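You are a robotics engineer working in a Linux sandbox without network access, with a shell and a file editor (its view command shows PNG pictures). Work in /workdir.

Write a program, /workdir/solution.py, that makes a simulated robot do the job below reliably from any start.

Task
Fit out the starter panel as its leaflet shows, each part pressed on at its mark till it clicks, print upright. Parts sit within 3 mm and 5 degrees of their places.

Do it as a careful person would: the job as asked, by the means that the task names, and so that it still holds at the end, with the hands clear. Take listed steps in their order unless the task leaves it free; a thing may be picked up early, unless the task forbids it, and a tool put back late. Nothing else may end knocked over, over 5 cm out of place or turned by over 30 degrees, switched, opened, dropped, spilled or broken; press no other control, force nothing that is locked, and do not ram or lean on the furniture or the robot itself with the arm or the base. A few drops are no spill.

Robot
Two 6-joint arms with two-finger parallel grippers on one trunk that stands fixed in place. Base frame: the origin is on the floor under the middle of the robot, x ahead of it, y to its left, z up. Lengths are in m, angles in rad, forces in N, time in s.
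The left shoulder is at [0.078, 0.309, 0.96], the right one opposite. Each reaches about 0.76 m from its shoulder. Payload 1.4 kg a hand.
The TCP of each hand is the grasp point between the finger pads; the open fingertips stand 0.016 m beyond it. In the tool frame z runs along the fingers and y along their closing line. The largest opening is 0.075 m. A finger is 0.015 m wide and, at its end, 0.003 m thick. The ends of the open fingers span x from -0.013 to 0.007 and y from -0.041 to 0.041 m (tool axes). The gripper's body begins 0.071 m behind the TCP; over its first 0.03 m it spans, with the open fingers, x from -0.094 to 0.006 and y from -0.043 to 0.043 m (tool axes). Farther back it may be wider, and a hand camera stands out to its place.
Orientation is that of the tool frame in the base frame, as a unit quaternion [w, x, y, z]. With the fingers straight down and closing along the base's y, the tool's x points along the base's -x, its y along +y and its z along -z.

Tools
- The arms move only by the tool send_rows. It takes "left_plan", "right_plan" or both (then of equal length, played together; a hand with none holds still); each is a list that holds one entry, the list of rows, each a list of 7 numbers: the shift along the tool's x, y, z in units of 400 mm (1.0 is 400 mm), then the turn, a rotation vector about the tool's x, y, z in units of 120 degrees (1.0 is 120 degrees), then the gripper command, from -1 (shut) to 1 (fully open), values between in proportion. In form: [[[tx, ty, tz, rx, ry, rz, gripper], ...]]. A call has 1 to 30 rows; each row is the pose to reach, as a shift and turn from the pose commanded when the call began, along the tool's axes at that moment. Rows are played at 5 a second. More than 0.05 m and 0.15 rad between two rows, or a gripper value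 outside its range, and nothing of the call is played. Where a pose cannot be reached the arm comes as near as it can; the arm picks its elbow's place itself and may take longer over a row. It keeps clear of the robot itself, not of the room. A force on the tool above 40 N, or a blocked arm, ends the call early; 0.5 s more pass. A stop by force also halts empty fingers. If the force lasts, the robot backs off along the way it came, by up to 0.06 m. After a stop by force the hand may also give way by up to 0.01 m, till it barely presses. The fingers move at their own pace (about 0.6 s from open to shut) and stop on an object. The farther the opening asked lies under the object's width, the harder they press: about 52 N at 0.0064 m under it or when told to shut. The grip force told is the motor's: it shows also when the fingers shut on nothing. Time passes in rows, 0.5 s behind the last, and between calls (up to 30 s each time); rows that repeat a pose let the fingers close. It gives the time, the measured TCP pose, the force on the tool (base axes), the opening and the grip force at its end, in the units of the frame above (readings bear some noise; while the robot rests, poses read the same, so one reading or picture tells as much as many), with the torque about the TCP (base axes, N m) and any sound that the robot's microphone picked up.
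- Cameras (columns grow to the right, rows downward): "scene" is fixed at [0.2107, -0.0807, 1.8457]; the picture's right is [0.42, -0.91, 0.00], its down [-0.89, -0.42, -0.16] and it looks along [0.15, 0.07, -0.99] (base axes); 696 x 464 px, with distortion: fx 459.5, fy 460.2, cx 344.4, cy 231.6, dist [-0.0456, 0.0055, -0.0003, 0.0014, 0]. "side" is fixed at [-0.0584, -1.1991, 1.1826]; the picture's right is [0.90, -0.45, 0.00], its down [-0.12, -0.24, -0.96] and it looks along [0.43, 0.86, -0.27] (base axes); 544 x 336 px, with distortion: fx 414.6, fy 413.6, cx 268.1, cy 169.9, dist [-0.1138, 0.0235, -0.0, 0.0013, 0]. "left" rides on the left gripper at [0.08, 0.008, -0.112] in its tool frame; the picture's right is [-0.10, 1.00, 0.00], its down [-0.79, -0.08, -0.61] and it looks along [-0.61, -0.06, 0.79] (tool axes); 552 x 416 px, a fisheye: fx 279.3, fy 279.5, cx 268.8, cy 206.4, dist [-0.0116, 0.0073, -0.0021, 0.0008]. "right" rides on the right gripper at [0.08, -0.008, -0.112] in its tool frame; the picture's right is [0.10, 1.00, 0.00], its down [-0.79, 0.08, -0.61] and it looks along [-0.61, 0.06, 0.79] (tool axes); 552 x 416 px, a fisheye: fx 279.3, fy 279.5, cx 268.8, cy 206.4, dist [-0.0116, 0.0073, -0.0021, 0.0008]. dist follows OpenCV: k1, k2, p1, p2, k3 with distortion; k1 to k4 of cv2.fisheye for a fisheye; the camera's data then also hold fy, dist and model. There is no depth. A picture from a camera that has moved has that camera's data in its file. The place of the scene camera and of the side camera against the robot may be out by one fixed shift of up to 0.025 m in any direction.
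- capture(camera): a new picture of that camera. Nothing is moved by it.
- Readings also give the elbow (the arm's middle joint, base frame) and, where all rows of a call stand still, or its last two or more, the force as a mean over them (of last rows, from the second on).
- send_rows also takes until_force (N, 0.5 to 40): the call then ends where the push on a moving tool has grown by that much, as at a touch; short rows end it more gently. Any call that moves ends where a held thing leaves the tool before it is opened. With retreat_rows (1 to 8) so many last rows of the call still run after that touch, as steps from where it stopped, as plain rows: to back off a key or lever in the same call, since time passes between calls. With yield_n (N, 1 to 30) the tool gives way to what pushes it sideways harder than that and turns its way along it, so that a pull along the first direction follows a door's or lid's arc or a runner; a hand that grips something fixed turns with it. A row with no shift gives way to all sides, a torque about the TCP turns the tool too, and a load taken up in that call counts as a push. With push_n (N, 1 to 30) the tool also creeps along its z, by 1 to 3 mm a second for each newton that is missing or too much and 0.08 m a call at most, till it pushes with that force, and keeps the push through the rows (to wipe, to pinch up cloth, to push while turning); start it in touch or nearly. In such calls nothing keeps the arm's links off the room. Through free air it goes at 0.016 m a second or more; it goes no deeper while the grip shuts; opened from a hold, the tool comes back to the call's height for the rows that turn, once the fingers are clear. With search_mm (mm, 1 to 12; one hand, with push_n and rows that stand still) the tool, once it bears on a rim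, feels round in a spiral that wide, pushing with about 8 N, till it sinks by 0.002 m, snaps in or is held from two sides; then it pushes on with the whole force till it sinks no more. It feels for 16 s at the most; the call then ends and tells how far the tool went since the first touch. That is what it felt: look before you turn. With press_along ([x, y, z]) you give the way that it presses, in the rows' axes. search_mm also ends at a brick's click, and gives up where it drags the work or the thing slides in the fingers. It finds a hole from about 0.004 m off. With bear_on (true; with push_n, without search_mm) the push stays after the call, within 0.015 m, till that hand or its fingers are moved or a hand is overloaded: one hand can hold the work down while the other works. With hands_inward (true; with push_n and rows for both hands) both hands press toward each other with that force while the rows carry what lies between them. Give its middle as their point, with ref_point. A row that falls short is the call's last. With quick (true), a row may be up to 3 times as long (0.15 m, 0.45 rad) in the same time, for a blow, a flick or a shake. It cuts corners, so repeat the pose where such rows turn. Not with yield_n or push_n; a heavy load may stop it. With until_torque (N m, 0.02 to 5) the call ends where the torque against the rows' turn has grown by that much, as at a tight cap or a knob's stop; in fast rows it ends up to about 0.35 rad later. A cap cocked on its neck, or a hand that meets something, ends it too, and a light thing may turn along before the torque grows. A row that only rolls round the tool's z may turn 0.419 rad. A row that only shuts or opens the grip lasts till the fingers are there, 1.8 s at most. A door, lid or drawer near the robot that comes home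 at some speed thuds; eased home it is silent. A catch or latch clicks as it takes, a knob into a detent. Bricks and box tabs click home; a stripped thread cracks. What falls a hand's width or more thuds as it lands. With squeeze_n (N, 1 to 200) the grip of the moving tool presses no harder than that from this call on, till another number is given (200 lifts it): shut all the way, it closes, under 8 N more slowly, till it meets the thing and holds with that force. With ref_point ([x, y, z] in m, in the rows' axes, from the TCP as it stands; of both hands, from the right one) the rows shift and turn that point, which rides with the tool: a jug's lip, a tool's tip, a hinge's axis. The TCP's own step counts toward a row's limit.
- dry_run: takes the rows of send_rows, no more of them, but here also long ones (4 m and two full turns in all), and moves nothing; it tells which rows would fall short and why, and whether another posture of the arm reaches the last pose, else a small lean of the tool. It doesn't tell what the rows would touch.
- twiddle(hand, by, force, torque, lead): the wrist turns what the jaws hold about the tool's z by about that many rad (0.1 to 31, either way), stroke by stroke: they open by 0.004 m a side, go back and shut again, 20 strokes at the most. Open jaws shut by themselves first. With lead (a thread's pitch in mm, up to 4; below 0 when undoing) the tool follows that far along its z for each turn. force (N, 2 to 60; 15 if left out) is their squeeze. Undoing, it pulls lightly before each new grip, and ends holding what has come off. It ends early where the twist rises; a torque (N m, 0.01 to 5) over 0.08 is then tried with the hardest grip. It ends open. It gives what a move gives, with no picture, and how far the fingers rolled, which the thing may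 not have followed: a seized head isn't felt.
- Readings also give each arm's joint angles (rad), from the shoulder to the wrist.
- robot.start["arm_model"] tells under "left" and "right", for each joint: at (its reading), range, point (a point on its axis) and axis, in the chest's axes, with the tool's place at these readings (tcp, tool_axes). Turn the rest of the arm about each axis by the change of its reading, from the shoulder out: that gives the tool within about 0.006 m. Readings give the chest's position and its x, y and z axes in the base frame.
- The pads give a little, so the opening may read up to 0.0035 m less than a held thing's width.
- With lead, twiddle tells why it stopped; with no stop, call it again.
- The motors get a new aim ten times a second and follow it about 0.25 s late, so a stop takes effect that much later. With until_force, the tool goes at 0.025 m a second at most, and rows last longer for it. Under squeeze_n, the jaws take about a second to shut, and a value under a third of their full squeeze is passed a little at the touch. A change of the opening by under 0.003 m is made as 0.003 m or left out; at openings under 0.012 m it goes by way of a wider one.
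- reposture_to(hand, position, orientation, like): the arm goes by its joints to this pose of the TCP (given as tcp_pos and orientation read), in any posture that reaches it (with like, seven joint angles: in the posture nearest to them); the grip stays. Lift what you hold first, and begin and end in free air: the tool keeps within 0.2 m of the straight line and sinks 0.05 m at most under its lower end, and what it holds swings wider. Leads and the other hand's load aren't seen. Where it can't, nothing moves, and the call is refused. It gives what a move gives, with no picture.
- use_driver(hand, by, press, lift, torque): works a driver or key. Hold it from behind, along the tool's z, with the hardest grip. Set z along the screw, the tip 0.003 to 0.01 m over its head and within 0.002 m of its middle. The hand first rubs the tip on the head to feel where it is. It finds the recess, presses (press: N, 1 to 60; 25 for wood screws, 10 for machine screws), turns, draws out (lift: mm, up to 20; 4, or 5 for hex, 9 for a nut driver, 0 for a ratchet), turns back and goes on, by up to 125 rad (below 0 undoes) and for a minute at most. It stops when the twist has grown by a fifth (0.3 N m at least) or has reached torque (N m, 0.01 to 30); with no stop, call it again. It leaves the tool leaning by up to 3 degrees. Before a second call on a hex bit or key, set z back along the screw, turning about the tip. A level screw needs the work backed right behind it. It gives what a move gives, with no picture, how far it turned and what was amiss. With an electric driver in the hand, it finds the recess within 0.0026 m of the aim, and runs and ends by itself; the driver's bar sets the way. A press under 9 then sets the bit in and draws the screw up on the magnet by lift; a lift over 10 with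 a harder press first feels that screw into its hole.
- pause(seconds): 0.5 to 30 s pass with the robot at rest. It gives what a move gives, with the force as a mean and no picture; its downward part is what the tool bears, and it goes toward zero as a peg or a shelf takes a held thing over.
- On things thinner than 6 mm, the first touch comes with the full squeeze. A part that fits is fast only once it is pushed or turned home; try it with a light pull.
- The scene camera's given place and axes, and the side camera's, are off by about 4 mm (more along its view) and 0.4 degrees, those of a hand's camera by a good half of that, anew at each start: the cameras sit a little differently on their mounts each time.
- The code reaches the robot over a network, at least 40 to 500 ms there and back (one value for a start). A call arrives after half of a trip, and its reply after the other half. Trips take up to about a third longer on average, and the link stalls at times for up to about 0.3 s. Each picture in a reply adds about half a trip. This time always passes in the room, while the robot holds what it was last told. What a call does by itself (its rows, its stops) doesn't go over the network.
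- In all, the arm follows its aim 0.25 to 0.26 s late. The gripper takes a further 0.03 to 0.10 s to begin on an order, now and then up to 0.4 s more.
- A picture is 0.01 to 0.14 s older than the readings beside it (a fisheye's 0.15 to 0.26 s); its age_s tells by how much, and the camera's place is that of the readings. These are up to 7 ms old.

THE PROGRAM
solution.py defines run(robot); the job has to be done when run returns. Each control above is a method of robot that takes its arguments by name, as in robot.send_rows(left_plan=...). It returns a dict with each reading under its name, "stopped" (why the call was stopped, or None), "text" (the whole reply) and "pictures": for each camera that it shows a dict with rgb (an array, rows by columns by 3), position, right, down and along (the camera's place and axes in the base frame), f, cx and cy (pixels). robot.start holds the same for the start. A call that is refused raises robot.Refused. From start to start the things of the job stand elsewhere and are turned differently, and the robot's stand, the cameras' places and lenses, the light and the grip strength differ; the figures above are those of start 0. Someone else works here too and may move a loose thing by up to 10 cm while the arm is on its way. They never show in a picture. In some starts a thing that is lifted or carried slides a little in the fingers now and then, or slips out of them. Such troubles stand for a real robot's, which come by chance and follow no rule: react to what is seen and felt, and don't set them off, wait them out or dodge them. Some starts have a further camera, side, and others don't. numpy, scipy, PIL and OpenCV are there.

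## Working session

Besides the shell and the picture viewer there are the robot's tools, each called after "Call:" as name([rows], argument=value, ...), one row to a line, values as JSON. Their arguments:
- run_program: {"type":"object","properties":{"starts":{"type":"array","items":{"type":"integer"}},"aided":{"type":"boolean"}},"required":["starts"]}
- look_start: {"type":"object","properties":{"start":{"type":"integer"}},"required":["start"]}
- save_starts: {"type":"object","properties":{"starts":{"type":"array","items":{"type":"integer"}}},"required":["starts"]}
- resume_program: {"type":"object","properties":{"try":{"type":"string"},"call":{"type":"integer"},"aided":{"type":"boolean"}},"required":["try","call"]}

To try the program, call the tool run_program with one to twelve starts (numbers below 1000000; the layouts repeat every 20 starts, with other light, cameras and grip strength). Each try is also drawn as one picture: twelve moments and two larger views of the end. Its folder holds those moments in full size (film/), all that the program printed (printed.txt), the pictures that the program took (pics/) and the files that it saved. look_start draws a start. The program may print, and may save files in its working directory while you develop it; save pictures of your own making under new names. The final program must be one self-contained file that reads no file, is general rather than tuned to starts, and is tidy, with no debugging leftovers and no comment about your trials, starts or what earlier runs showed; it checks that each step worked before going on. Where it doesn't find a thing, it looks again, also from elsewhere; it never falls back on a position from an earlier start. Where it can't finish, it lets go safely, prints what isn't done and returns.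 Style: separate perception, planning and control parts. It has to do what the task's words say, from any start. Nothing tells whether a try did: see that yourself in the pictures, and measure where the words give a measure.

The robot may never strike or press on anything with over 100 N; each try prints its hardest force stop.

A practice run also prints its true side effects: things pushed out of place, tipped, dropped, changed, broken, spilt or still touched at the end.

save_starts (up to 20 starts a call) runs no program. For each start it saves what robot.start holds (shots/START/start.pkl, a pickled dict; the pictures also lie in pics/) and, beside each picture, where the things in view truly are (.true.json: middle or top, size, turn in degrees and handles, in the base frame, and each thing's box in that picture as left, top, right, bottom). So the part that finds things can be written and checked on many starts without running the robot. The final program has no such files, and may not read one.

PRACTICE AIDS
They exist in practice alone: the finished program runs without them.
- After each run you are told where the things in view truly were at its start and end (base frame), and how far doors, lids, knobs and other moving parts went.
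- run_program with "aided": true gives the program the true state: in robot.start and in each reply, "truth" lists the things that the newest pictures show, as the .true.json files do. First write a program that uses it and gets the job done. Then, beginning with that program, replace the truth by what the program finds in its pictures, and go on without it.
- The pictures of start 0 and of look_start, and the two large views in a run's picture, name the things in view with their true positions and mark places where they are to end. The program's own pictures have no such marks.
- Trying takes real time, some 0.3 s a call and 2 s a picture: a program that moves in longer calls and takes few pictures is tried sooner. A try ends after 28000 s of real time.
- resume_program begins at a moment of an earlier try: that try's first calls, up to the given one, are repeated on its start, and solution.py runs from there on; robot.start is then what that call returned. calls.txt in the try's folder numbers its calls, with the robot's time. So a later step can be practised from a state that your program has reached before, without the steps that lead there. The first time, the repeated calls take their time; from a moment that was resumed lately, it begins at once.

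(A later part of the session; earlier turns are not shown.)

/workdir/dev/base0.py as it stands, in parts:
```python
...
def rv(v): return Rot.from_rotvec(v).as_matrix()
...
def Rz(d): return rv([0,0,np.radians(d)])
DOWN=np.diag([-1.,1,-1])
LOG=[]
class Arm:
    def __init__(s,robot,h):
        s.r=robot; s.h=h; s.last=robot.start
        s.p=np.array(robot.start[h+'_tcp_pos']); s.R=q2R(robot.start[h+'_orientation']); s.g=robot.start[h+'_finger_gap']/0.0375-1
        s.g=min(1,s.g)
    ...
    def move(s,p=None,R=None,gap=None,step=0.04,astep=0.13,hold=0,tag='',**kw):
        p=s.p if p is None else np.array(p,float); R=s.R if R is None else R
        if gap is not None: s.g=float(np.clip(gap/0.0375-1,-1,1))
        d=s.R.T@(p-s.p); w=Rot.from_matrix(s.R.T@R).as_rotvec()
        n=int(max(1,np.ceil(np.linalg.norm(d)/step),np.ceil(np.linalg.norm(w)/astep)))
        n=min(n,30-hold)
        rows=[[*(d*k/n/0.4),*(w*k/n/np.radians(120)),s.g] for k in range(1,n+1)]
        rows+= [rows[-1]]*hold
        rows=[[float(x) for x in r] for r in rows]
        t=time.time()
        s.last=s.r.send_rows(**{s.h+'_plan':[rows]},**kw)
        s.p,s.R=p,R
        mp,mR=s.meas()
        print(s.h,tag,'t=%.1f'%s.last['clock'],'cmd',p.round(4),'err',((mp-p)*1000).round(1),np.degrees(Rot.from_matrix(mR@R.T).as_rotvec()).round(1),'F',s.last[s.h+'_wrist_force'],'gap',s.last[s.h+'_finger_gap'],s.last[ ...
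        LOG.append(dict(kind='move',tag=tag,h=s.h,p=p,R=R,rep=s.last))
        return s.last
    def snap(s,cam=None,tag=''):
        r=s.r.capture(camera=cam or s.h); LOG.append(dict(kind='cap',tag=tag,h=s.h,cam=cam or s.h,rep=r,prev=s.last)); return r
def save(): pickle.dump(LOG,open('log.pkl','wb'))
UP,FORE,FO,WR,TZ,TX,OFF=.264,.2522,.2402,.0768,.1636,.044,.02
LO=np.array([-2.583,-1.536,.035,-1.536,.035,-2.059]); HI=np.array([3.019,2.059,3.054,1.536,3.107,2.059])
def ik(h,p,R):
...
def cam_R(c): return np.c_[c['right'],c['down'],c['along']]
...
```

View /workdir/tmp/a.png

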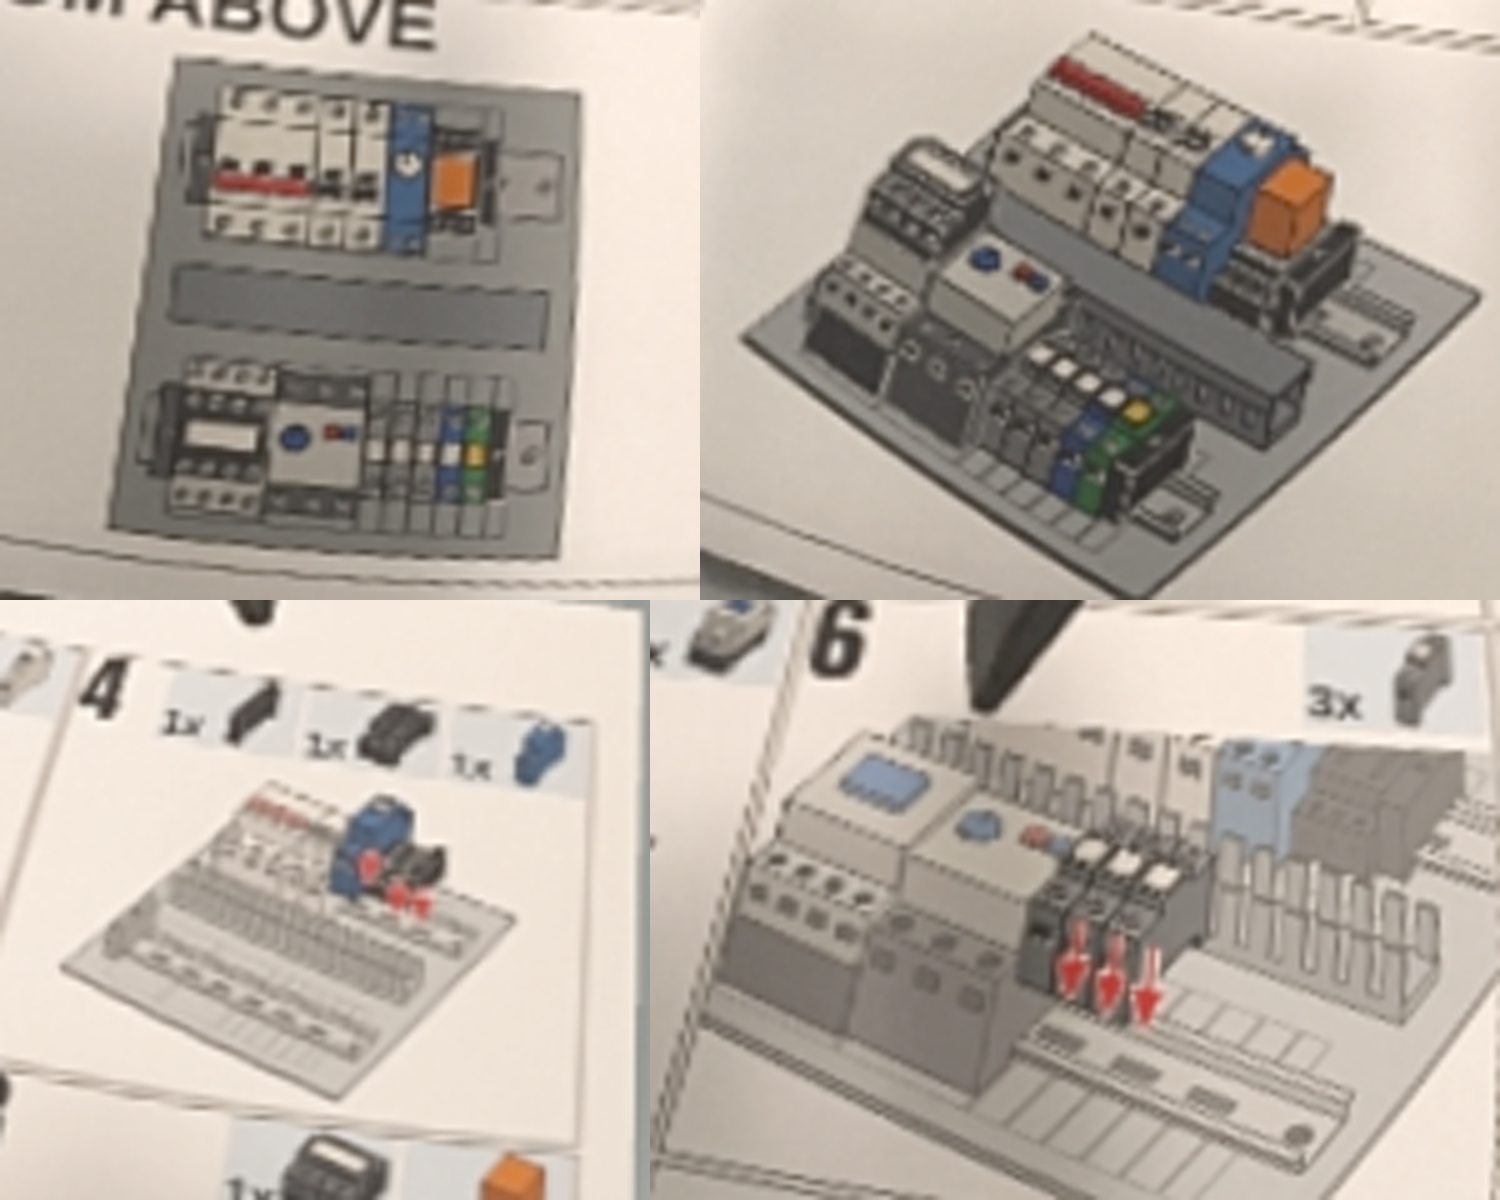

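View /workdir/tmp/b.png

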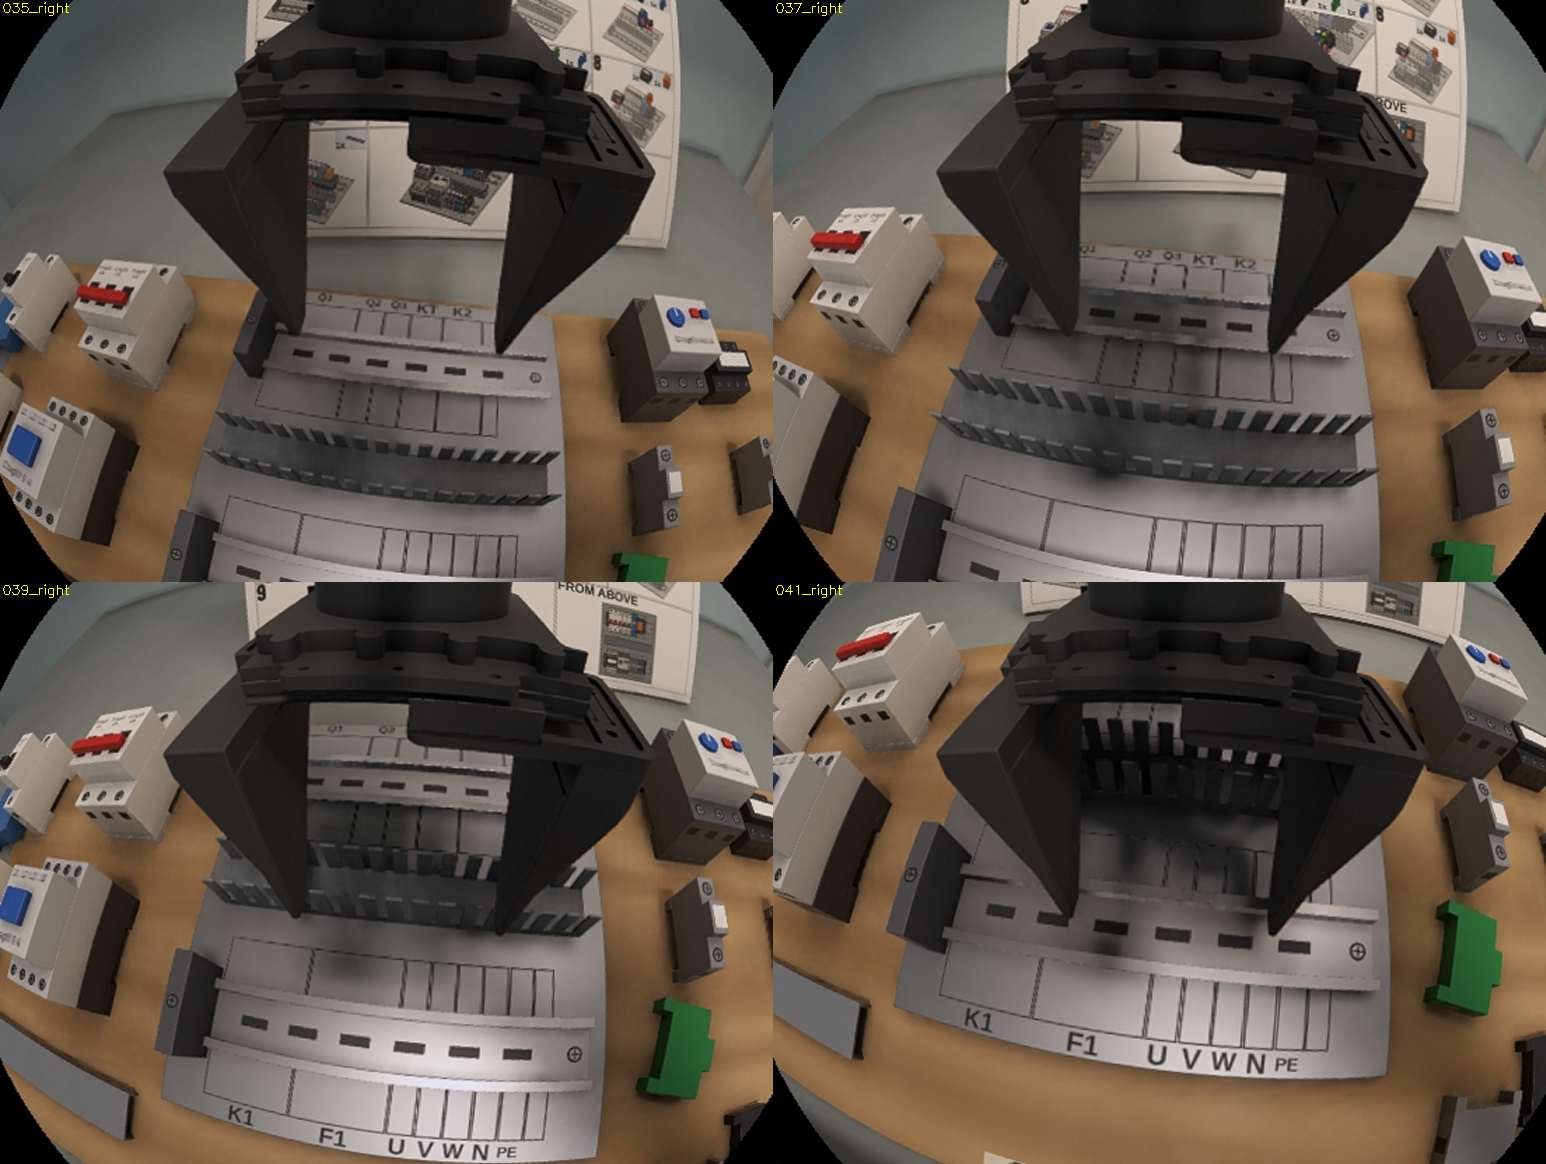

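```bash
cd /workdir; cat >> dev/base0.py <<'E'
def fk(h,q):
    s=1 if h=='right' else -1
    yaw=s*q[0]
    r=np.array([np.cos(yaw),np.sin(yaw),0]); n=np.array([-np.sin(yaw),np.cos(yaw),0]); z=np.array([0,0,1.])
    d=lambda t:np.sin(t)*r+np.cos(t)*z
    t=q[1]+q[2]+q[3]
    W=np.array([.06,-s*.3,.96])+OFF*r+UP*d(q[1])+FORE*d(q[1]+q[2]-FO)+WR*d(t)
    R=np.c_[np.cross(n,d(t)),n,d(t)]@rv([s*(q[4]-np.pi/2),0,0])@rv([0,0,s*q[5]])
    return W+R@[TX,0,TZ],R
def qm(A): return np.delete(A.last[A.h+'_joint angles'],2)
def jpath(A,qs,gap=None,tag='',quiet=False,**kw):
    if gap is not None: A.g=float(np.clip(gap/0.0375-1,-1,1))
    rows=[]
    for q in qs:
        p,R=fk(A.h,q)
        rows.append([float(x) for x in (*(A.R.T@(p-A.p)/.4),*(Rot.from_matrix(A.R.T@R).as_rotvec()/np.radians(120)),A.g)])
    t=time.time()
    A.last=A.r.send_rows(**{A.h+'_plan':[rows]},**kw); A.p,A.R=p,R; A.qc=np.array(q)
    extra=[x for x in A.last['text'].split('\n') if 'reach' in x or 'sound' in x or 'click' in x]
    if not quiet or extra: print(A.h,tag,'t=%.1f'%A.last['clock'],'qerr',((qm(A)-q)*1000).round(0),'F',A.last[A.h+'_wrist_force'],A.last['stopped'],extra,'rt %.1f'%(time.time()-t))
    LOG.append(dict(kind='jmove',tag=tag,h=A.h,qs=np.array(qs),p=p,R=R,rep=A.last))
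def jmove(A,q,hold=0,**kw):
    q0=getattr(A,'qc',None)
    if q0 is None: q0=ik(A.h,A.p,A.R)
    n=1
    while True:
        qs=[q0+(q-q0)*k/n for k in range(n+1)]; P=[fk(A.h,x) for x in qs]
        if all(np.linalg.norm(a[0]-b[0])<.045 and Rot.from_matrix(a[1].T@b[1]).magnitude()<.11 for a,b in zip(P,P[1:])): break
        n+=1
    qs=qs[1:]+[q]*hold
    for i in range(0,len(qs),16): jpath(A,qs[i:i+16],**kw)
E
cat > dev/e2.py <<'E'
def poses(h,C,rng,n):
    out=[]
    while len(out)<n:
        R=rv([*rng.normal(0,.35,2),0])@Rz(rng.uniform(-130,130))@DOWN
        if R[2,2]>-.75: continue
        look=R@np.array([-.4,0,.92]); 
        if look[2]>-.6: continue
        cam=C+[*rng.uniform(-.05,.05,2),0]-look*rng.uniform(.2,.36)
        p=cam-R@[.08,0,-.112]
        q=ik(h,p,R)
        if q is None or (q<LO+.08).any() or (q>HI-.08).any() or q[2]<.55 or p[2]<.87 or p[0]>C[0]+.08: continue
        out.append(q)
    order=[out.pop(int(np.argmin([abs(q[5]) for q in out])))]
    while out: order.append(out.pop(int(np.argmin([np.linalg.norm(q-order[-1]) for q in out]))))
    return order
def run(robot):
    A={h:Arm(robot,h) for h in ('left','right')}
    rng=np.random.default_rng(0)
    nb=[t for t in robot.start['truth'] if t['name']=='narrow breaker']
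    C=np.array([np.mean([t['centre'][0] for t in nb])+.002,nb[0]['centre'][1]-.325,.73])
    try:
        park=np.array([-.9,.1,1.6,1.3,1.57,0])
        for h in A: jmove(A[h],park)
        A['left'].snap('scene')
        for h in A:
            a=A[h]
            for i,q in enumerate(poses(h,C,rng,30)):
                jmove(a,q,hold=2,quiet=True,tag='big'); a.snap()
                if i%10==0:
                    for k in range(2):
                        r=robot.pause(seconds=3); a.last=r; LOG.append(dict(kind='pause',h=h,rep=r)); print('pause',((qm(a)-q)*1000).round(0),r[h+'_tcp_pos'])
                if i==15:
                    for k in (1,2,3,4,5,6,5,4,3,2,1,0,-1,-2,-3,-4,-5,-6,-5,-4,-3,-2,-1,0,1,2,3,4):
                        jmove(a,q+k*.008,tag='ramp%d'%k); a.snap(tag='ramp')
            jmove(a,park)
    finally: save()
E
cat dev/base0.py dev/e2.py > solution.py
```

```text
(no output)
```

Call:
run_program(starts=[4,13,16], aided=true)

```text
start 4: the program ran to its end; ended at 237 s after 252 calls; force stops 0; side effects: none; picture: runs/004_start4/film.png
truly, at the start (base frame, m): wide breaker middle [0.458, 0.19, 0.766], turned -90.0 degrees; narrow breaker middle [0.458, 0.325, 0.766], turned -90.0 degrees; narrow breaker middle [0.338, 0.325, 0.766], turned -90.0 degrees; blue timer middle [0.436, 0.4, 0.736], turned 90.0 degrees; relay socket middle [0.323, 0.408, 0.733], turned -83.0 degrees; end stop middle [0.253, -0.22, 0.734], turned -81.0 degrees; rail contactor middle [0.338, 0.185, 0.768], turned -90.0 degrees; overload relay middle [0.473, -0.18, 0.765], turned -90.0 degrees; grey terminal middle [0.383, -0.165, 0.75], turned -90.0 degrees; grey terminal middle [0.383, -0.265, 0.75], turned -90.0 degrees; grey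 terminal middle [0.231, -0.172, 0.735], turned 147.0 degrees; blue terminal middle [0.286, -0.375, 0.734], turned -90.0 degrees; green terminal middle [0.319, -0.159, 0.735], turned -66.0 degrees; end stop middle [0.243, -0.269, 0.734], turned -117.0 degrees; orange relay middle [0.485, -0.407, 0.73], turned -62.0 degrees; black contact block middle [0.473, -0.258, 0.745], turned -90.0 degrees
truly, at the end (base frame, m): wide breaker middle [0.458, 0.19, 0.766], turned -90.0 degrees; narrow breaker middle [0.458, 0.325, 0.766], turned -90.0 degrees; narrow breaker middle [0.338, 0.325, 0.766], turned -90.0 degrees; blue timer middle [0.436, 0.4, 0.736], turned 90.0 degrees; relay socket middle [0.323, 0.408, 0.733], turned -83.0 degrees; end stop middle [0.253, -0.22, 0.734], turned -81.0 degrees; rail contactor middle [0.338, 0.185, 0.768], turned -90.0 degrees; overload relay middle [0.473, -0.18, 0.765], turned -90.0 degrees; grey terminal middle [0.383, -0.165, 0.75], turned -90.0 degrees; grey terminal middle [0.383, -0.265, 0.75], turned -90.0 degrees; grey terminal middle [0.231, -0.172, 0.735], turned 147.0 degrees; blue terminal middle [0.286, -0.375, 0.734], turned -90.0 degrees; green terminal middle [0.319, -0.159, 0.735], turned -66.0 degrees; end stop middle [0.243, -0.269, 0.734], turned -117.0 degrees; orange relay middle [0.485, -0.407, 0.73], turned -62.0 degrees; black contact block middle [0.473, -0.258, 0.745], turned -90.0 degrees
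.1 qerr [ -9. -18.  -8. -10. -11.  -5.] F [-0.1, -1.6, 1.6] None [] rt 0.4
right ramp4 t=173.0 qerr [ -8. -24.  -7. -11. -14.  -6.] F [1.1, 0.1, 2.5] None [] rt 0.4
right ramp5 t=173.8 qerr [ -9. -27.  -1. -16. -15.  -9.] F [0.7, -0.9, 2.0] None [] rt 0.4
right ramp6 t=174.7 qerr [ -9. -28.  -2. -17. -13.  -6.] F [0.6, 0.3, 2.3] None [] rt 0.4
right ramp5 t=175.6 qerr [ -2. -20.   7. -11.  -3.   4.] F [-1.0, -2.2, 2.1] None [] rt 0.4
right ramp4 t=176.4 qerr [  2. -12.  15.  -4.   3.   6.] F [-1.3, -0.3, -0.5] None [] rt 0.4
right ramp3 t=177.2 qerr [ 8. -4. 22.  4. 11. 13.] F [-3.8, -5.1, -1.5] None [] rt 0.4
right ramp2 t=178.1 qerr [ 6.  4. 16. 12.  9. 12.] F [-3.5, -3.7, -1.8] None [] rt 0.4
right ramp1 t=178.9 qerr [ 9. 12. 18. 13.  8.  9.] F [-2.7, -2.1, -2.4] None [] rt 0.4
right ramp0 t=179.8 qerr [11. 20. 16. 12. 11. 12.] F [-2.7, -0.2, -3.7] None [] rt 0.4
right ramp-1 t=180.7 qerr [ 6. 25. 19. 11. 10. 12.] F [0.8, 0.7, -3.2] None [] rt 0.4
right ramp-2 t=181.6 qerr [ 8. 31.  9. 18. 13. 13.] F [-0.8, 0.6, -3.1] None [] rt 0.5
right ramp-3 t=182.6 qerr [ 8. 29. 17. 13.  9.  7.] F [-0.6, 0.1, -4.0] None [] rt 0.5
right ramp-4 t=183.4 qerr [ 9. 24. 24.  9. 13. 11.] F [0.2, 1.1, -2.1] None [] rt 0.5
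right ramp-5 t=184.4 qerr [ 8. 25. 19.  8. 11. 10.] F [0.3, 2.3, -3.0] None [] rt 0.5
right ramp-6 t=185.2 qerr [ 7. 26. 20.  9. 10. 10.] F [-0.5, 0.4, -2.7] None [] rt 0.4
right ramp-5 t=186.1 qerr [ 1. 20. 11.  1.  2.  0.] F [-0.3, -0.1, -2.4] None [] rt 0.4
right ramp-4 t=186.9 qerr [-2. 12.  3. -7. -6. -8.] F [1.1, 1.2, -1.6] None [] rt 0.4
right ramp-3 t=187.8 qerr [ -8.   4.  -5. -11. -11.  -7.] F [3.0, 1.5, 0.7] None [] rt 0.4
right ramp-2 t=188.6 qerr [ -7.  -4. -13. -10. -12.  -8.] F [1.8, 1.4, 1.7] None [] rt 0.4
right ramp-1 t=189.5 qerr [ -8. -12.  -7. -15. -14. -11.] F [1.4, 2.1, 1.7] None [] rt 0.4
right ramp0 t=190.3 qerr [ -9. -20. -10. -16. -17. -14.] F [0.6, -1.3, 1.9] None [] rt 0.4
right ramp1 t=191.2 qerr [ -5. -21.  -9. -17. -13.  -6.] F [1.0, -0.6, 2.9] None [] rt 0.5
right ramp2 t=192.0 qerr [ -6. -20.  -5. -14. -10.  -9.] F [0.2, -1.9, 1.6] None [] rt 0.4
right ramp3 t=192.9 qerr [ -7. -26.  -5. -17. -13. -10.] F [1.0, 0.0, 3.2] None [] rt 0.4
right ramp4 t=193.7 qerr [ -7. -22.  -7. -15. -14.  -9.] F [1.9, -1.2, 1.7] None [] rt 0.4
pause [ 7. 10. -3.  7. 11. 10.] [0.4308, -0.0409, 0.942]
pause [ 7. 10. -3.  7. 11. 10.] [0.4308, -0.0409, 0.942]
right  t=236.7 qerr [  1. -13.  21. -36. -10.  44.] F [-4.3, 5.2, -3.4] None [] rt 1.8

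start 13: the program ran to its end; ended at 284 s after 252 calls; force stops 0; side effects: none; picture: runs/004_start13/film.png
truly, at the start (base frame, m): wide breaker middle [0.604, 0.205, 0.751], turned 0.0 degrees; narrow breaker middle [0.508, 0.275, 0.766], turned -90.0 degrees; narrow breaker middle [0.388, 0.275, 0.766], turned -90.0 degrees; blue timer middle [0.507, 0.351, 0.736], turned 88.0 degrees; relay socket middle [0.324, 0.337, 0.739], turned 84.0 degrees; end stop middle [0.283, -0.128, 0.734], turned -41.0 degrees; rail contactor middle [0.388, 0.135, 0.768], turned -90.0 degrees; overload relay middle [0.523, -0.23, 0.765], turned -90.0 degrees; grey terminal middle [0.289, -0.214, 0.735], turned 24.0 degrees; grey terminal middle [0.418, -0.201, 0.735], turned 154.0 degrees; grey terminal middle [0.348, -0.215, 0.75], turned -90.0 degrees; blue terminal middle [0.283, -0.386, 0.735], turned -167.0 degrees; green terminal middle [0.425, -0.435, 0.732], turned -90.0 degrees; end stop middle [0.29, -0.313, 0.734], turned -132.0 degrees; orange relay middle [0.527, -0.44, 0.73], turned -140.0 degrees; black contact block middle [0.569, -0.317, 0.745], turned -135.0 degrees
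truly, at the end (base frame, m): wide breaker middle [0.604, 0.205, 0.751], turned 0.0 degrees; narrow breaker middle [0.508, 0.275, 0.766], turned -90.0 degrees; narrow breaker middle [0.388, 0.275, 0.766], turned -90.0 degrees; blue timer middle [0.507, 0.351, 0.736], turned 88.0 degrees; relay socket middle [0.324, 0.337, 0.739], turned 84.0 degrees; end stop middle [0.283, -0.128, 0.734], turned -41.0 degrees; rail contactor middle [0.388, 0.135, 0.768], turned -90.0 degrees; overload relay middle [0.523, -0.23, 0.765], turned -90.0 degrees; grey terminal middle [0.289, -0.214, 0.735], turned 24.0 degrees; grey terminal middle [0.418, -0.201, 0.735], turned 154.0 degrees; grey terminal middle [0.348, -0.215, 0.75], turned -90.0 degrees; blue terminal middle [0.283, -0.386, 0.735], turned -167.0 degrees; green terminal middle [0.425, -0.435, 0.732], turned -90.0 degrees; end stop middle [0.29, -0.313, 0.734], turned -132.0 degrees; orange relay middle [0.527, -0.44, 0.73], turned -140.0 degrees; black contact block middle [0.569, -0.317, 0.745], turned -135.0 degrees
rr [ -9. -19.  -5. -12. -15. -14.] F [-4.8, -2.0, -0.1] None [] rt 0.5
right ramp5 t=204.8 qerr [-12. -23. -13. -13. -18. -15.] F [1.0, -1.1, 2.3] None [] rt 0.5
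right ramp6 t=206.2 qerr [-11. -10. -17.   1. -12. -17.] F [-4.0, -1.1, 1.1] None [] rt 0.6
right ramp5 t=207.4 qerr [-5. -4. -7.  9. -6. -9.] F [-0.7, -0.3, 1.5] None [] rt 0.5
right ramp4 t=208.7 qerr [-2.  4.  1. 10.  2. -1.] F [0.6, -0.2, 0.3] None [] rt 0.5
right ramp3 t=209.9 qerr [ 6. 10.  9. 18. 10.  5.] F [-5.1, -1.2, -2.1] None [] rt 0.5
right ramp2 t=211.1 qerr [ 4. 18. 17. 13. 17.  9.] F [-1.5, -0.3, -2.5] None [] rt 0.5
right ramp1 t=212.4 qerr [ 5. 25. 19. 14. 19. 10.] F [-3.3, -0.2, -3.8] None [] rt 0.5
right ramp0 t=213.7 qerr [ 2. 31.  3. 13. 17.  6.] F [0.5, 0.6, -2.9] None [] rt 0.6
right ramp-1 t=214.9 qerr [ 5. 30. 11. 14. 20.  7.] F [1.8, 0.9, -2.8] None [] rt 0.6
right ramp-2 t=216.2 qerr [ 4. 15. 17. -3. 19. 12.] F [7.2, 1.4, 0.3] None [] rt 0.5
right ramp-3 t=217.4 qerr [ 4. 22. 25.  4. 17.  7.] F [0.9, 0.3, -2.2] None [] rt 0.5
right ramp-4 t=218.7 qerr [ 5. 28. 19. 10. 21. 10.] F [-0.9, 0.6, -3.2] None [] rt 0.5
right ramp-5 t=219.9 qerr [ 6. 26. 22. 11. 20. 13.] F [-0.3, 0.4, -3.1] None [] rt 0.5
right ramp-6 t=221.1 qerr [ 5. 27. 26.  8. 18. 12.] F [-0.5, -0.1, -2.8] None [] rt 0.5
right ramp-5 t=222.4 qerr [-1. 17. 17. -7.  8.  4.] F [8.7, 0.8, -0.5] None [] rt 0.6
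right ramp-4 t=223.8 qerr [ -6.   9.  10. -11.  -0.  -4.] F [0.7, 0.1, -0.8] None [] rt 0.6
right ramp-3 t=225.1 qerr [-10.   3.   1. -10.  -8. -12.] F [5.1, 0.2, 1.0] None [] rt 0.6
right ramp-2 t=226.3 qerr [ -6.  -4.  -2. -17. -16. -11.] F [4.7, -0.8, 1.5] None [] rt 0.5
right ramp-1 t=227.6 qerr [ -7. -12.  -8. -16. -15. -10.] F [3.6, -1.2, 1.5] None [] rt 0.5
right ramp0 t=228.9 qerr [-10. -20. -16. -10. -14. -13.] F [-0.2, -0.6, 1.1] None [] rt 0.6
right ramp1 t=230.2 qerr [ -9. -22. -17.  -9. -15. -14.] F [-0.5, -0.5, 2.1] None [] rt 0.5
right ramp2 t=231.4 qerr [ -7. -23. -11. -14. -17. -12.] F [0.8, -1.5, 2.1] None [] rt 0.5
right ramp3 t=232.6 qerr [ -6. -25.  -9. -18. -18.  -9.] F [0.4, 0.0, 2.4] None [] rt 0.5
right ramp4 t=233.8 qerr [ -5. -19. -13. -12. -17. -14.] F [-1.4, -0.4, 2.5] None [] rt 0.6
pause [  5. -27.  22. -10.   9.  -5.] [0.3898, -0.0503, 0.8941]
pause [  5. -27.  22. -10.   9.  -5.] [0.3898, -0.0503, 0.8941]
right  t=283.0 qerr [  9.   9.  -5.   9. -19. -17.] F [4.8, -3.6, 3.7] None [] rt 1.8
right  t=284.0 qerr [ 12.  12.  -5.   7. -17. -14.] F [3.7, -4.8, 3.7] None [] rt 0.4

start 16: the program ran to its end; ended at 234 s after 251 calls; force stops 0; side effects: none; picture: runs/004_start16/film.png
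truly, at the start (base frame, m): wide breaker middle [0.638, 0.187, 0.754], turned 0.0 degrees; narrow breaker middle [0.558, 0.325, 0.766], turned -90.0 degrees; narrow breaker middle [0.438, 0.325, 0.766], turned -90.0 degrees; blue timer middle [0.504, 0.383, 0.738], turned 90.0 degrees; relay socket middle [0.41, 0.404, 0.733], turned -78.0 degrees; end stop middle [0.398, -0.215, 0.745], turned -90.0 degrees; rail contactor middle [0.438, 0.185, 0.768], turned -90.0 degrees; overload relay middle [0.61, -0.229, 0.751], turned 9.0 degrees; grey terminal middle [0.398, -0.379, 0.733], turned -90.0 degrees; grey terminal middle [0.349, -0.307, 0.735], turned -39.0 degrees; grey terminal middle [0.341, -0.149, 0.735], turned 65.0 degrees; blue terminal middle [0.346, -0.234, 0.735], turned -173.0 degrees; green terminal middle [0.334, -0.098, 0.735], turned 4.0 degrees; end stop middle [0.48, -0.143, 0.734], turned 62.0 degrees; orange relay middle [0.604, -0.31, 0.739], turned 58.0 degrees; black contact block middle [0.523, -0.412, 0.736], turned -90.0 degrees
truly, at the end (base frame, m): wide breaker middle [0.638, 0.187, 0.754], turned 0.0 degrees; narrow breaker middle [0.558, 0.325, 0.766], turned -90.0 degrees; narrow breaker middle [0.438, 0.325, 0.766], turned -90.0 degrees; blue timer middle [0.504, 0.383, 0.738], turned 90.0 degrees; relay socket middle [0.41, 0.404, 0.733], turned -78.0 degrees; end stop middle [0.398, -0.215, 0.745], turned -90.0 degrees; rail contactor middle [0.438, 0.185, 0.768], turned -90.0 degrees; overload relay middle [0.61, -0.229, 0.751], turned 9.0 degrees; grey terminal middle [0.398, -0.379, 0.733], turned -90.0 degrees; grey terminal middle [0.349, -0.307, 0.735], turned -39.0 degrees; grey terminal middle [0.341, -0.149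, 0.735], turned 65.0 degrees; blue terminal middle [0.346, -0.234, 0.735], turned -173.0 degrees; green terminal middle [0.334, -0.098, 0.735], turned 4.0 degrees; end stop middle [0.48, -0.143, 0.734], turned 62.0 degrees; orange relay middle [0.604, -0.31, 0.739], turned 58.0 degrees; black contact block middle [0.523, -0.412, 0.736], turned -90.0 degrees
qerr [-10. -18. -12.  -8. -13. -16.] F [-1.0, -1.2, 1.8] None [] rt 0.4
right ramp5 t=171.4 qerr [ -9. -22. -14. -11. -13. -10.] F [-0.2, 0.4, 2.1] None [] rt 0.4
right ramp6 t=172.3 qerr [-10. -23.  -8. -14. -14. -11.] F [0.6, -0.4, 1.6] None [] rt 0.7
right ramp5 t=173.2 qerr [ -4. -10.  -0.   3.  -2.  -3.] F [-2.2, -0.9, 0.6] None [] rt 0.4
right ramp4 t=174.1 qerr [ 1. -4.  6. 11.  6.  3.] F [-0.6, 0.9, -0.2] None [] rt 0.4
right ramp3 t=174.9 qerr [ 5.  4. 14. 10. 14.  9.] F [-0.4, 0.8, -1.1] None [] rt 0.4
right ramp2 t=175.9 qerr [ 1. 12. 17. 16. 10.  2.] F [-2.8, 0.1, -2.6] None [] rt 0.4
right ramp1 t=176.8 qerr [ 6. 19. 23. 12. 14. 10.] F [-1.7, 0.7, -3.4] None [] rt 0.4
right ramp0 t=177.6 qerr [ 3. 27. 13. 18. 13.  5.] F [-1.1, 0.4, -3.4] None [] rt 0.4
right ramp-1 t=178.7 qerr [ 4. 21. 20.  4. 16. 10.] F [0.7, 1.2, -1.8] None [] rt 0.5
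right ramp-2 t=179.6 qerr [ 3. 29. 15. 12. 17. 11.] F [0.2, 1.3, -3.6] None [] rt 0.4
right ramp-3 t=180.6 qerr [ 4. 31.  4. 20. 17.  5.] F [1.5, 1.2, -3.4] None [] rt 0.5
right ramp-4 t=181.4 qerr [ 2. 31. 14. 17. 14.  3.] F [0.1, 1.0, -3.8] None [] rt 0.4
right ramp-5 t=182.3 qerr [ 5. 28. 20. 15. 15.  9.] F [-0.7, 1.0, -3.5] None [] rt 0.5
right ramp-6 t=183.2 qerr [ 2. 29. 16. 17. 14.  8.] F [-0.5, 1.5, -3.4] None [] rt 0.5
right ramp-5 t=184.0 qerr [-2. 19.  3.  4.  5. -2.] F [7.0, 2.5, -0.1] None [] rt 0.5
right ramp-4 t=184.9 qerr [ -7.  13.  -5.  -7.  -3. -10.] F [5.9, 0.2, 0.7] None [] rt 0.4
right ramp-3 t=185.8 qerr [-10.   5. -10. -12. -11. -16.] F [6.0, -0.2, 1.1] None [] rt 0.5
right ramp-2 t=186.7 qerr [-11.  -3. -12. -15. -16. -13.] F [4.3, 0.0, 0.8] None [] rt 0.4
right ramp-1 t=187.5 qerr [-12.  -9.  -3. -17. -13. -11.] F [2.7, -0.6, 1.4] None [] rt 0.4
right ramp0 t=188.4 qerr [-11. -17. -11. -13. -14. -17.] F [1.6, 0.3, 3.1] None [] rt 0.4
right ramp1 t=189.3 qerr [ -8. -23. -10. -14. -10. -13.] F [0.4, -1.5, 2.9] None [] rt 0.5
right ramp2 t=190.3 qerr [ -9. -24.  -4. -17. -13.  -9.] F [0.3, -0.8, 3.4] None [] rt 0.5
right ramp3 t=191.1 qerr [ -9. -20. -12. -11. -11. -13.] F [0.7, -0.6, 1.7] None [] rt 0.4
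right ramp4 t=192.0 qerr [-10. -21. -15. -10. -12. -16.] F [0.8, -0.1, 2.3] None [] rt 0.5
pause [ -4.  28. -14.   8. -12. -11.] [0.4397, -0.0515, 0.8904]
pause [ -4.  28. -14.   8. -12. -11.] [0.4397, -0.0515, 0.8904]
right  t=232.8 qerr [  5.  18. -12. -12.  21.   7.] F [3.8, -3.9, 3.5] None [] rt 2.1
right  t=233.8 qerr [  6.  22. -22. -10.  20.   7.] F [3.4, -4.6, 3.8] None [] rt 0.8
```

```bash
cd /workdir; ls -la --time-style=full-iso runs/*/printed.txt runs/*/solution.py; grep -v "^right" runs/*4_start4/printed.txt | cut -c1-150
```

```text
-rw-r--r-- 1 agent agent 3239 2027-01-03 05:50:05.276417190 +0000 runs/002_start0/printed.txt
-rw-r--r-- 1 agent agent 2681 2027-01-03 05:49:48.176824565 +0000 runs/002_start0/solution.py
-rw-r--r-- 1 agent agent 2680 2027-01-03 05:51:52.244412387 +0000 runs/003_start4/printed.txt
-rw-r--r-- 1 agent agent 4037 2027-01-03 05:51:21.808970305 +0000 runs/003_start4/solution.py
-rw-r--r-- 1 agent agent 6125 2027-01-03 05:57:24.052397485 +0000 runs/004_start13/printed.txt
-rw-r--r-- 1 agent agent 6576 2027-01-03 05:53:51.095152825 +0000 runs/004_start13/solution.py
-rw-r--r-- 1 agent agent 6116 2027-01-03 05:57:09.700398130 +0000 runs/004_start16/printed.txt
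-rw-r--r-- 1 agent agent 6576 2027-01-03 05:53:52.698994396 +0000 runs/004_start16/solution.py
-rw-r--r-- 1 agent agent 6102 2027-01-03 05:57:08.460398186 +0000 runs/004_start4/printed.txt
-rw-r--r-- 1 agent agent 6576 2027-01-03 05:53:52.147987424 +0000 runs/004_start4/solution.py
left  t=2.8 qerr [ 3. 20. -8.  7. 10. 17.] F [3.3, 6.3, 3.4] None [] rt 1.5
pause [  2. -10.  -4.  23.  -8.  -8.] [0.3216, 0.0408, 0.8952]
pause [  2. -10.  -4.  23.  -8.  -8.] [0.3216, 0.0408, 0.8952]
pause [  3.  19. -14.  19.  13.   2.] [0.3465, 0.0085, 0.8749]
pause [  3.  19. -14.  19.  13.   2.] [0.3465, 0.0085, 0.8749]
left ramp1 t=53.8 qerr [ -9. -22.   2. -14. -11.   0.] F [-5.6, 6.2, -0.2] None [] rt 0.4
left ramp2 t=54.8 qerr [ -7. -23.  -8. -14. -11.  -6.] F [-1.3, 2.8, 1.0] None [] rt 0.4
left ramp3 t=55.6 qerr [ -8. -18. -14.  -9. -13.  -9.] F [-0.7, 2.8, 1.6] None [] rt 0.4
left ramp4 t=56.5 qerr [ -7. -25.  -5. -14. -11.  -7.] F [0.9, 0.6, 2.0] None [] rt 0.4
left ramp5 t=57.5 qerr [-10. -20.  -9. -15. -14. -11.] F [-0.4, 2.5, 2.1] None [] rt 0.5
left ramp6 t=58.4 qerr [ -9. -23. -14. -14. -13.  -9.] F [0.9, 1.2, 1.7] None [] rt 0.4
left ramp5 t=59.2 qerr [ -1. -13.  -6.  -3.  -3.  -1.] F [-5.2, 6.1, -0.4] None [] rt 0.5
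left ramp4 t=60.1 qerr [ 2. -5.  2.  4.  3.  7.] F [-5.9, 5.8, -0.3] None [] rt 0.4
left ramp3 t=60.9 qerr [ 8.  1.  8. 12.  8. 12.] F [-3.7, 0.6, -1.3] None [] rt 0.4
left ramp2 t=61.8 qerr [ 7.  9.  8. 16.  9. 11.] F [-5.5, 5.0, -2.9] None [] rt 0.5
left ramp1 t=62.6 qerr [12. 17.  9. 10. 13. 14.] F [0.9, -3.9, -0.6] None [] rt 0.4
left ramp0 t=63.6 qerr [ 9. 23.  3. 15. 11.  8.] F [-0.8, 0.1, -2.2] None [] rt 0.4
left ramp-1 t=64.5 qerr [12. 31. 11. 14. 13. 11.] F [-1.4, -0.2, -2.7] None [] rt 0.4
left ramp-2 t=65.3 qerr [10. 39.  3. 22. 11. 12.] F [-0.4, -0.3, -3.1] None [] rt 0.4
left ramp-3 t=66.2 qerr [11. 33.  9. 18. 12. 13.] F [-0.8, -1.1, -2.8] None [] rt 0.4
left ramp-4 t=67.0 qerr [14. 27. 17. 12. 15. 14.] F [1.5, -3.4, -2.6] None [] rt 0.4
left ramp-5 t=67.9 qerr [ 8. 32. 10. 14. 11. 11.] F [3.4, -3.1, -2.2] None [] rt 0.4
left ramp-6 t=68.7 qerr [10. 36. 11. 19. 12. 14.] F [0.2, -0.7, -4.0] None [] rt 0.4
left ramp-5 t=69.6 qerr [ 2. 26.  1. 11.  4.  1.] F [2.7, -2.1, -0.1] None [] rt 0.4
left ramp-4 t=70.5 qerr [-0. 18. -0. -1. -4. -6.] F [10.4, -8.7, 2.9] None [] rt 0.5
left ramp-3 t=71.4 qerr [ -8.  10.  -3.  -9. -11.  -7.] F [5.7, -5.3, 1.8] None [] rt 0.4
left ramp-2 t=72.3 qerr [ -9.   2. -11.  -8. -13.  -6.] F [2.1, 0.3, 0.8] None [] rt 0.4
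left ramp-1 t=73.2 qerr [ -9.  -6.   6. -14. -11.  -7.] F [3.6, -1.9, 0.9] None [] rt 0.4
left ramp0 t=74.1 qerr [ -6. -12.  -2. -10. -10.  -8.] F [-2.1, 2.1, -0.1] None [] rt 0.4
left ramp1 t=75.0 qerr [ -7. -20.  -9. -13.  -8.  -5.] F [-3.0, 3.3, 0.6] None [] rt 0.4
left ramp2 t=76.0 qerr [ -7. -19.  -5. -10.  -7.  -8.] F [-3.8, 3.3, -0.5] None [] rt 0.5
left ramp3 t=76.9 qerr [ -9. -24. -13. -11. -13.  -9.] F [-1.5, 2.7, 2.0] None [] rt 0.4
left ramp4 t=78.0 qerr [ -5. -28.  -0. -16. -11.  -3.] F [-0.5, 0.9, 1.4] None [] rt 0.5
pause [ -5.  17. -16.  14.  -0.  12.] [0.2344, 0.0753, 0.8891]
pause [ -5.  17. -16.  14.  -0.  12.] [0.2344, 0.0753, 0.8891]
left  t=119.0 qerr [  9.  33. -23.  13.  14. -22.] F [8.8, 0.9, 2.0] None [] rt 1.9
left  t=122.2 qerr [ 10.  20. -19.  14.  17. -23.] F [4.1, 4.4, 3.3] None [] rt 1.8
pause [ -1.  16. -15.  17.  -5.  -1.] [0.3053, -0.0948, 0.8978]
pause [ -1.  16. -15.  17.  -5.  -1.] [0.3052, -0.0948, 0.8978]
pause [  2. -23.  25. -13.  11.   2.] [0.3653, 0.0298, 0.8921]
pause [  2. -23.  25. -13.  11.   2.] [0.3653, 0.0298, 0.8921]
pause [ 7. 10. -3.  7. 11. 10.] [0.4308, -0.0409, 0.942]
pause [ 7. 10. -3.  7. 11. 10.] [0.4308, -0.0409, 0.942]
```

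```bash
cd /workdir; cat > dev/data.py <<'E'
import pickle,numpy as np
def caps(run):
    L=pickle.load(open(f'/workdir/runs/{run}/log.pkl','rb')); out=[]
    for l in L:
        if l['kind']=='cap':
            c=dict(l['rep']['pictures'][l['cam']]); c['cam']=l['cam']; c['tag']=l['tag']; c['prev']=l['prev']; c['truth']=l['rep'].get('truth')
            if l['cam'] in('left','right'): c['q']=np.delete(l['prev'][l['cam']+'_joint angles'],2); c['gap']=l['prev'][l['cam']+'_finger_gap']
            out.append(c)
    return out
def mont(ims,cols,out='/workdir/tmp/a.png',scale=1,labels=None):
    import cv2
    r=[]
    for i,im in enumerate(ims):
        im=np.ascontiguousarray(im[...,::-1] if im.ndim==3 else np.dstack([im]*3))
        if scale!=1: im=cv2.resize(im,None,fx=scale,fy=scale,interpolation=cv2.INTER_CUBIC if scale>1 else cv2.INTER_AREA)
        cv2.putText(im,str(labels[i] if labels is not None else i),(2,12),0,0.45,(0,255,255),1); r.append(im)
    h=max(i.shape[0] for i in r); w=max(i.shape[1] for i in r)
    r=[np.pad(i,((0,h-i.shape[0]),(0,w-i.shape[1]),(0,0))) for i in r]
    while len(r)%cols: r.append(r[0]*0)
    cv2.imwrite(out,np.vstack([np.hstack(r[i:i+cols]) for i in range(0,len(r),cols)]))
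E
python3 - <<'E'
import sys; sys.path.insert(0,'dev')
from data import *
ims=[];lab=[]
for r in ('004_start4','004_start13','004_start16'):
    C=caps(r)
    for i in (2,8,12,50,60,66,70,105): ims.append(C[i]['rgb']); lab.append(f'{r} {i}')
mont(ims,6,scale=.5,labels=lab)
E
```

```text
(no output)
```

View /workdir/tmp/a.png

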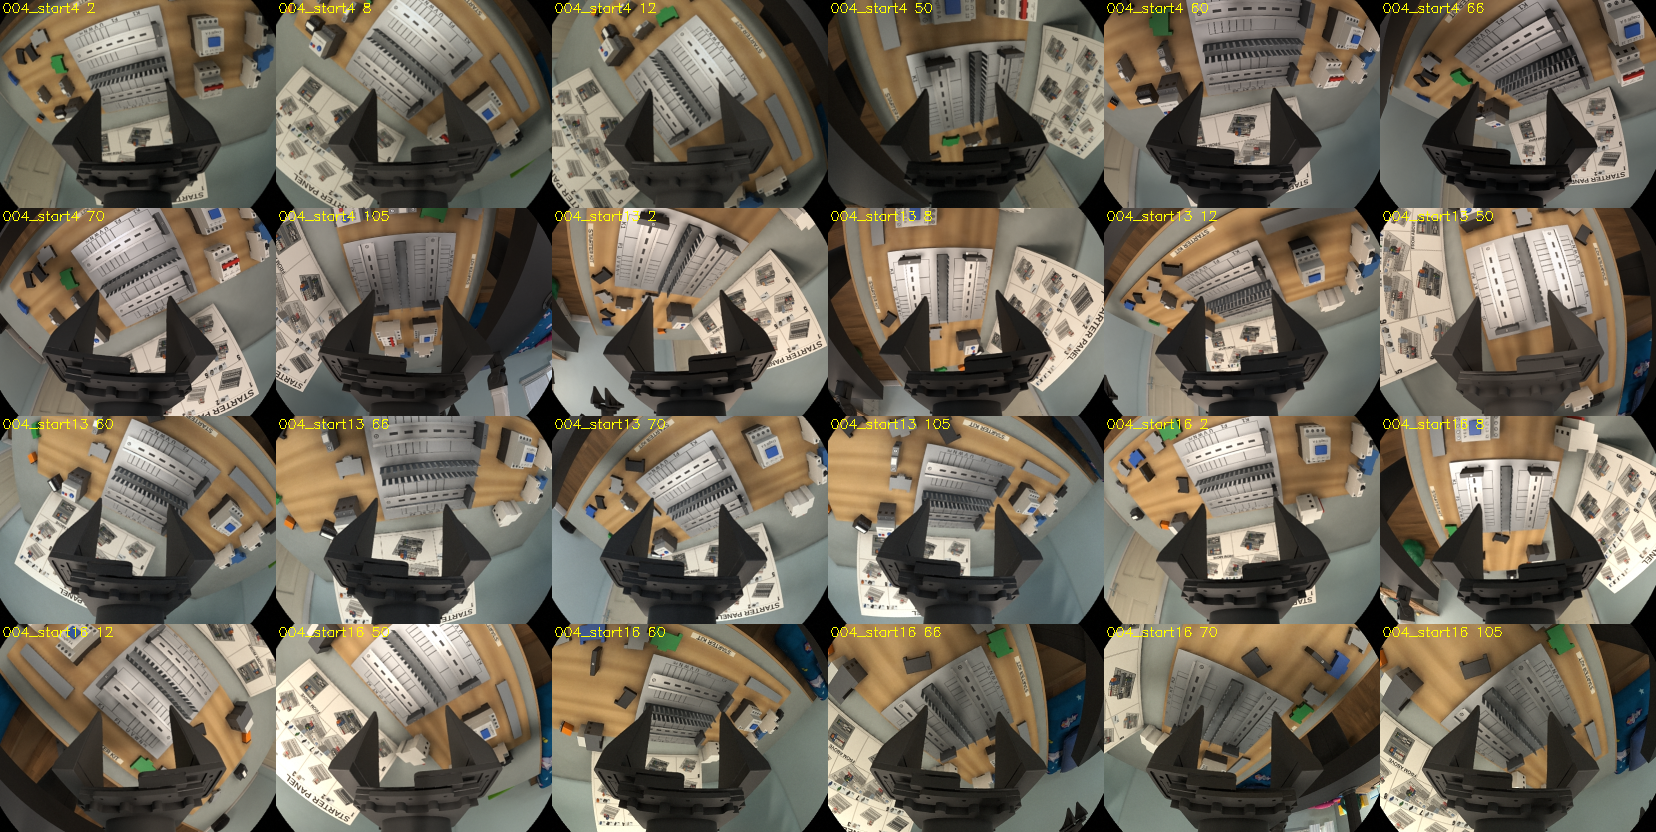

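```bash
cd /workdir; cat > tmp/r1.py <<'E'
import sys; sys.path.insert(0,'dev')
from data import *
from base0 import *
def proj(c,P):
    X=(P-c['position'])@cam_R(c)
    r=np.hypot(X[...,0],X[...,1])+1e-12; t=np.arctan2(r,X[...,2]); k=c['dist']
    d=t*(1+k[0]*t**2+k[1]*t**4+k[2]*t**6+k[3]*t**8)/r
    return np.stack([c['f']*d*X[...,0]+c['cx'],c['fy']*d*X[...,1]+c['cy']],-1)
C=caps('004_start4')
ims=[]
for i in (12,8):
    x,y=np.meshgrid(np.arange(-200,200,.5),np.arange(200,-200,-.5))
    P=np.stack([.4+y/1000,-x/1000,x*0+.731],-1)
    uv=proj(C[i],P).astype('f4')
    ims.append(cv2.remap(C[i]['rgb'],uv,None,cv2.INTER_CUBIC))
mont(ims,2)
E
python3 tmp/r1.py
```

```text
(no output)
```

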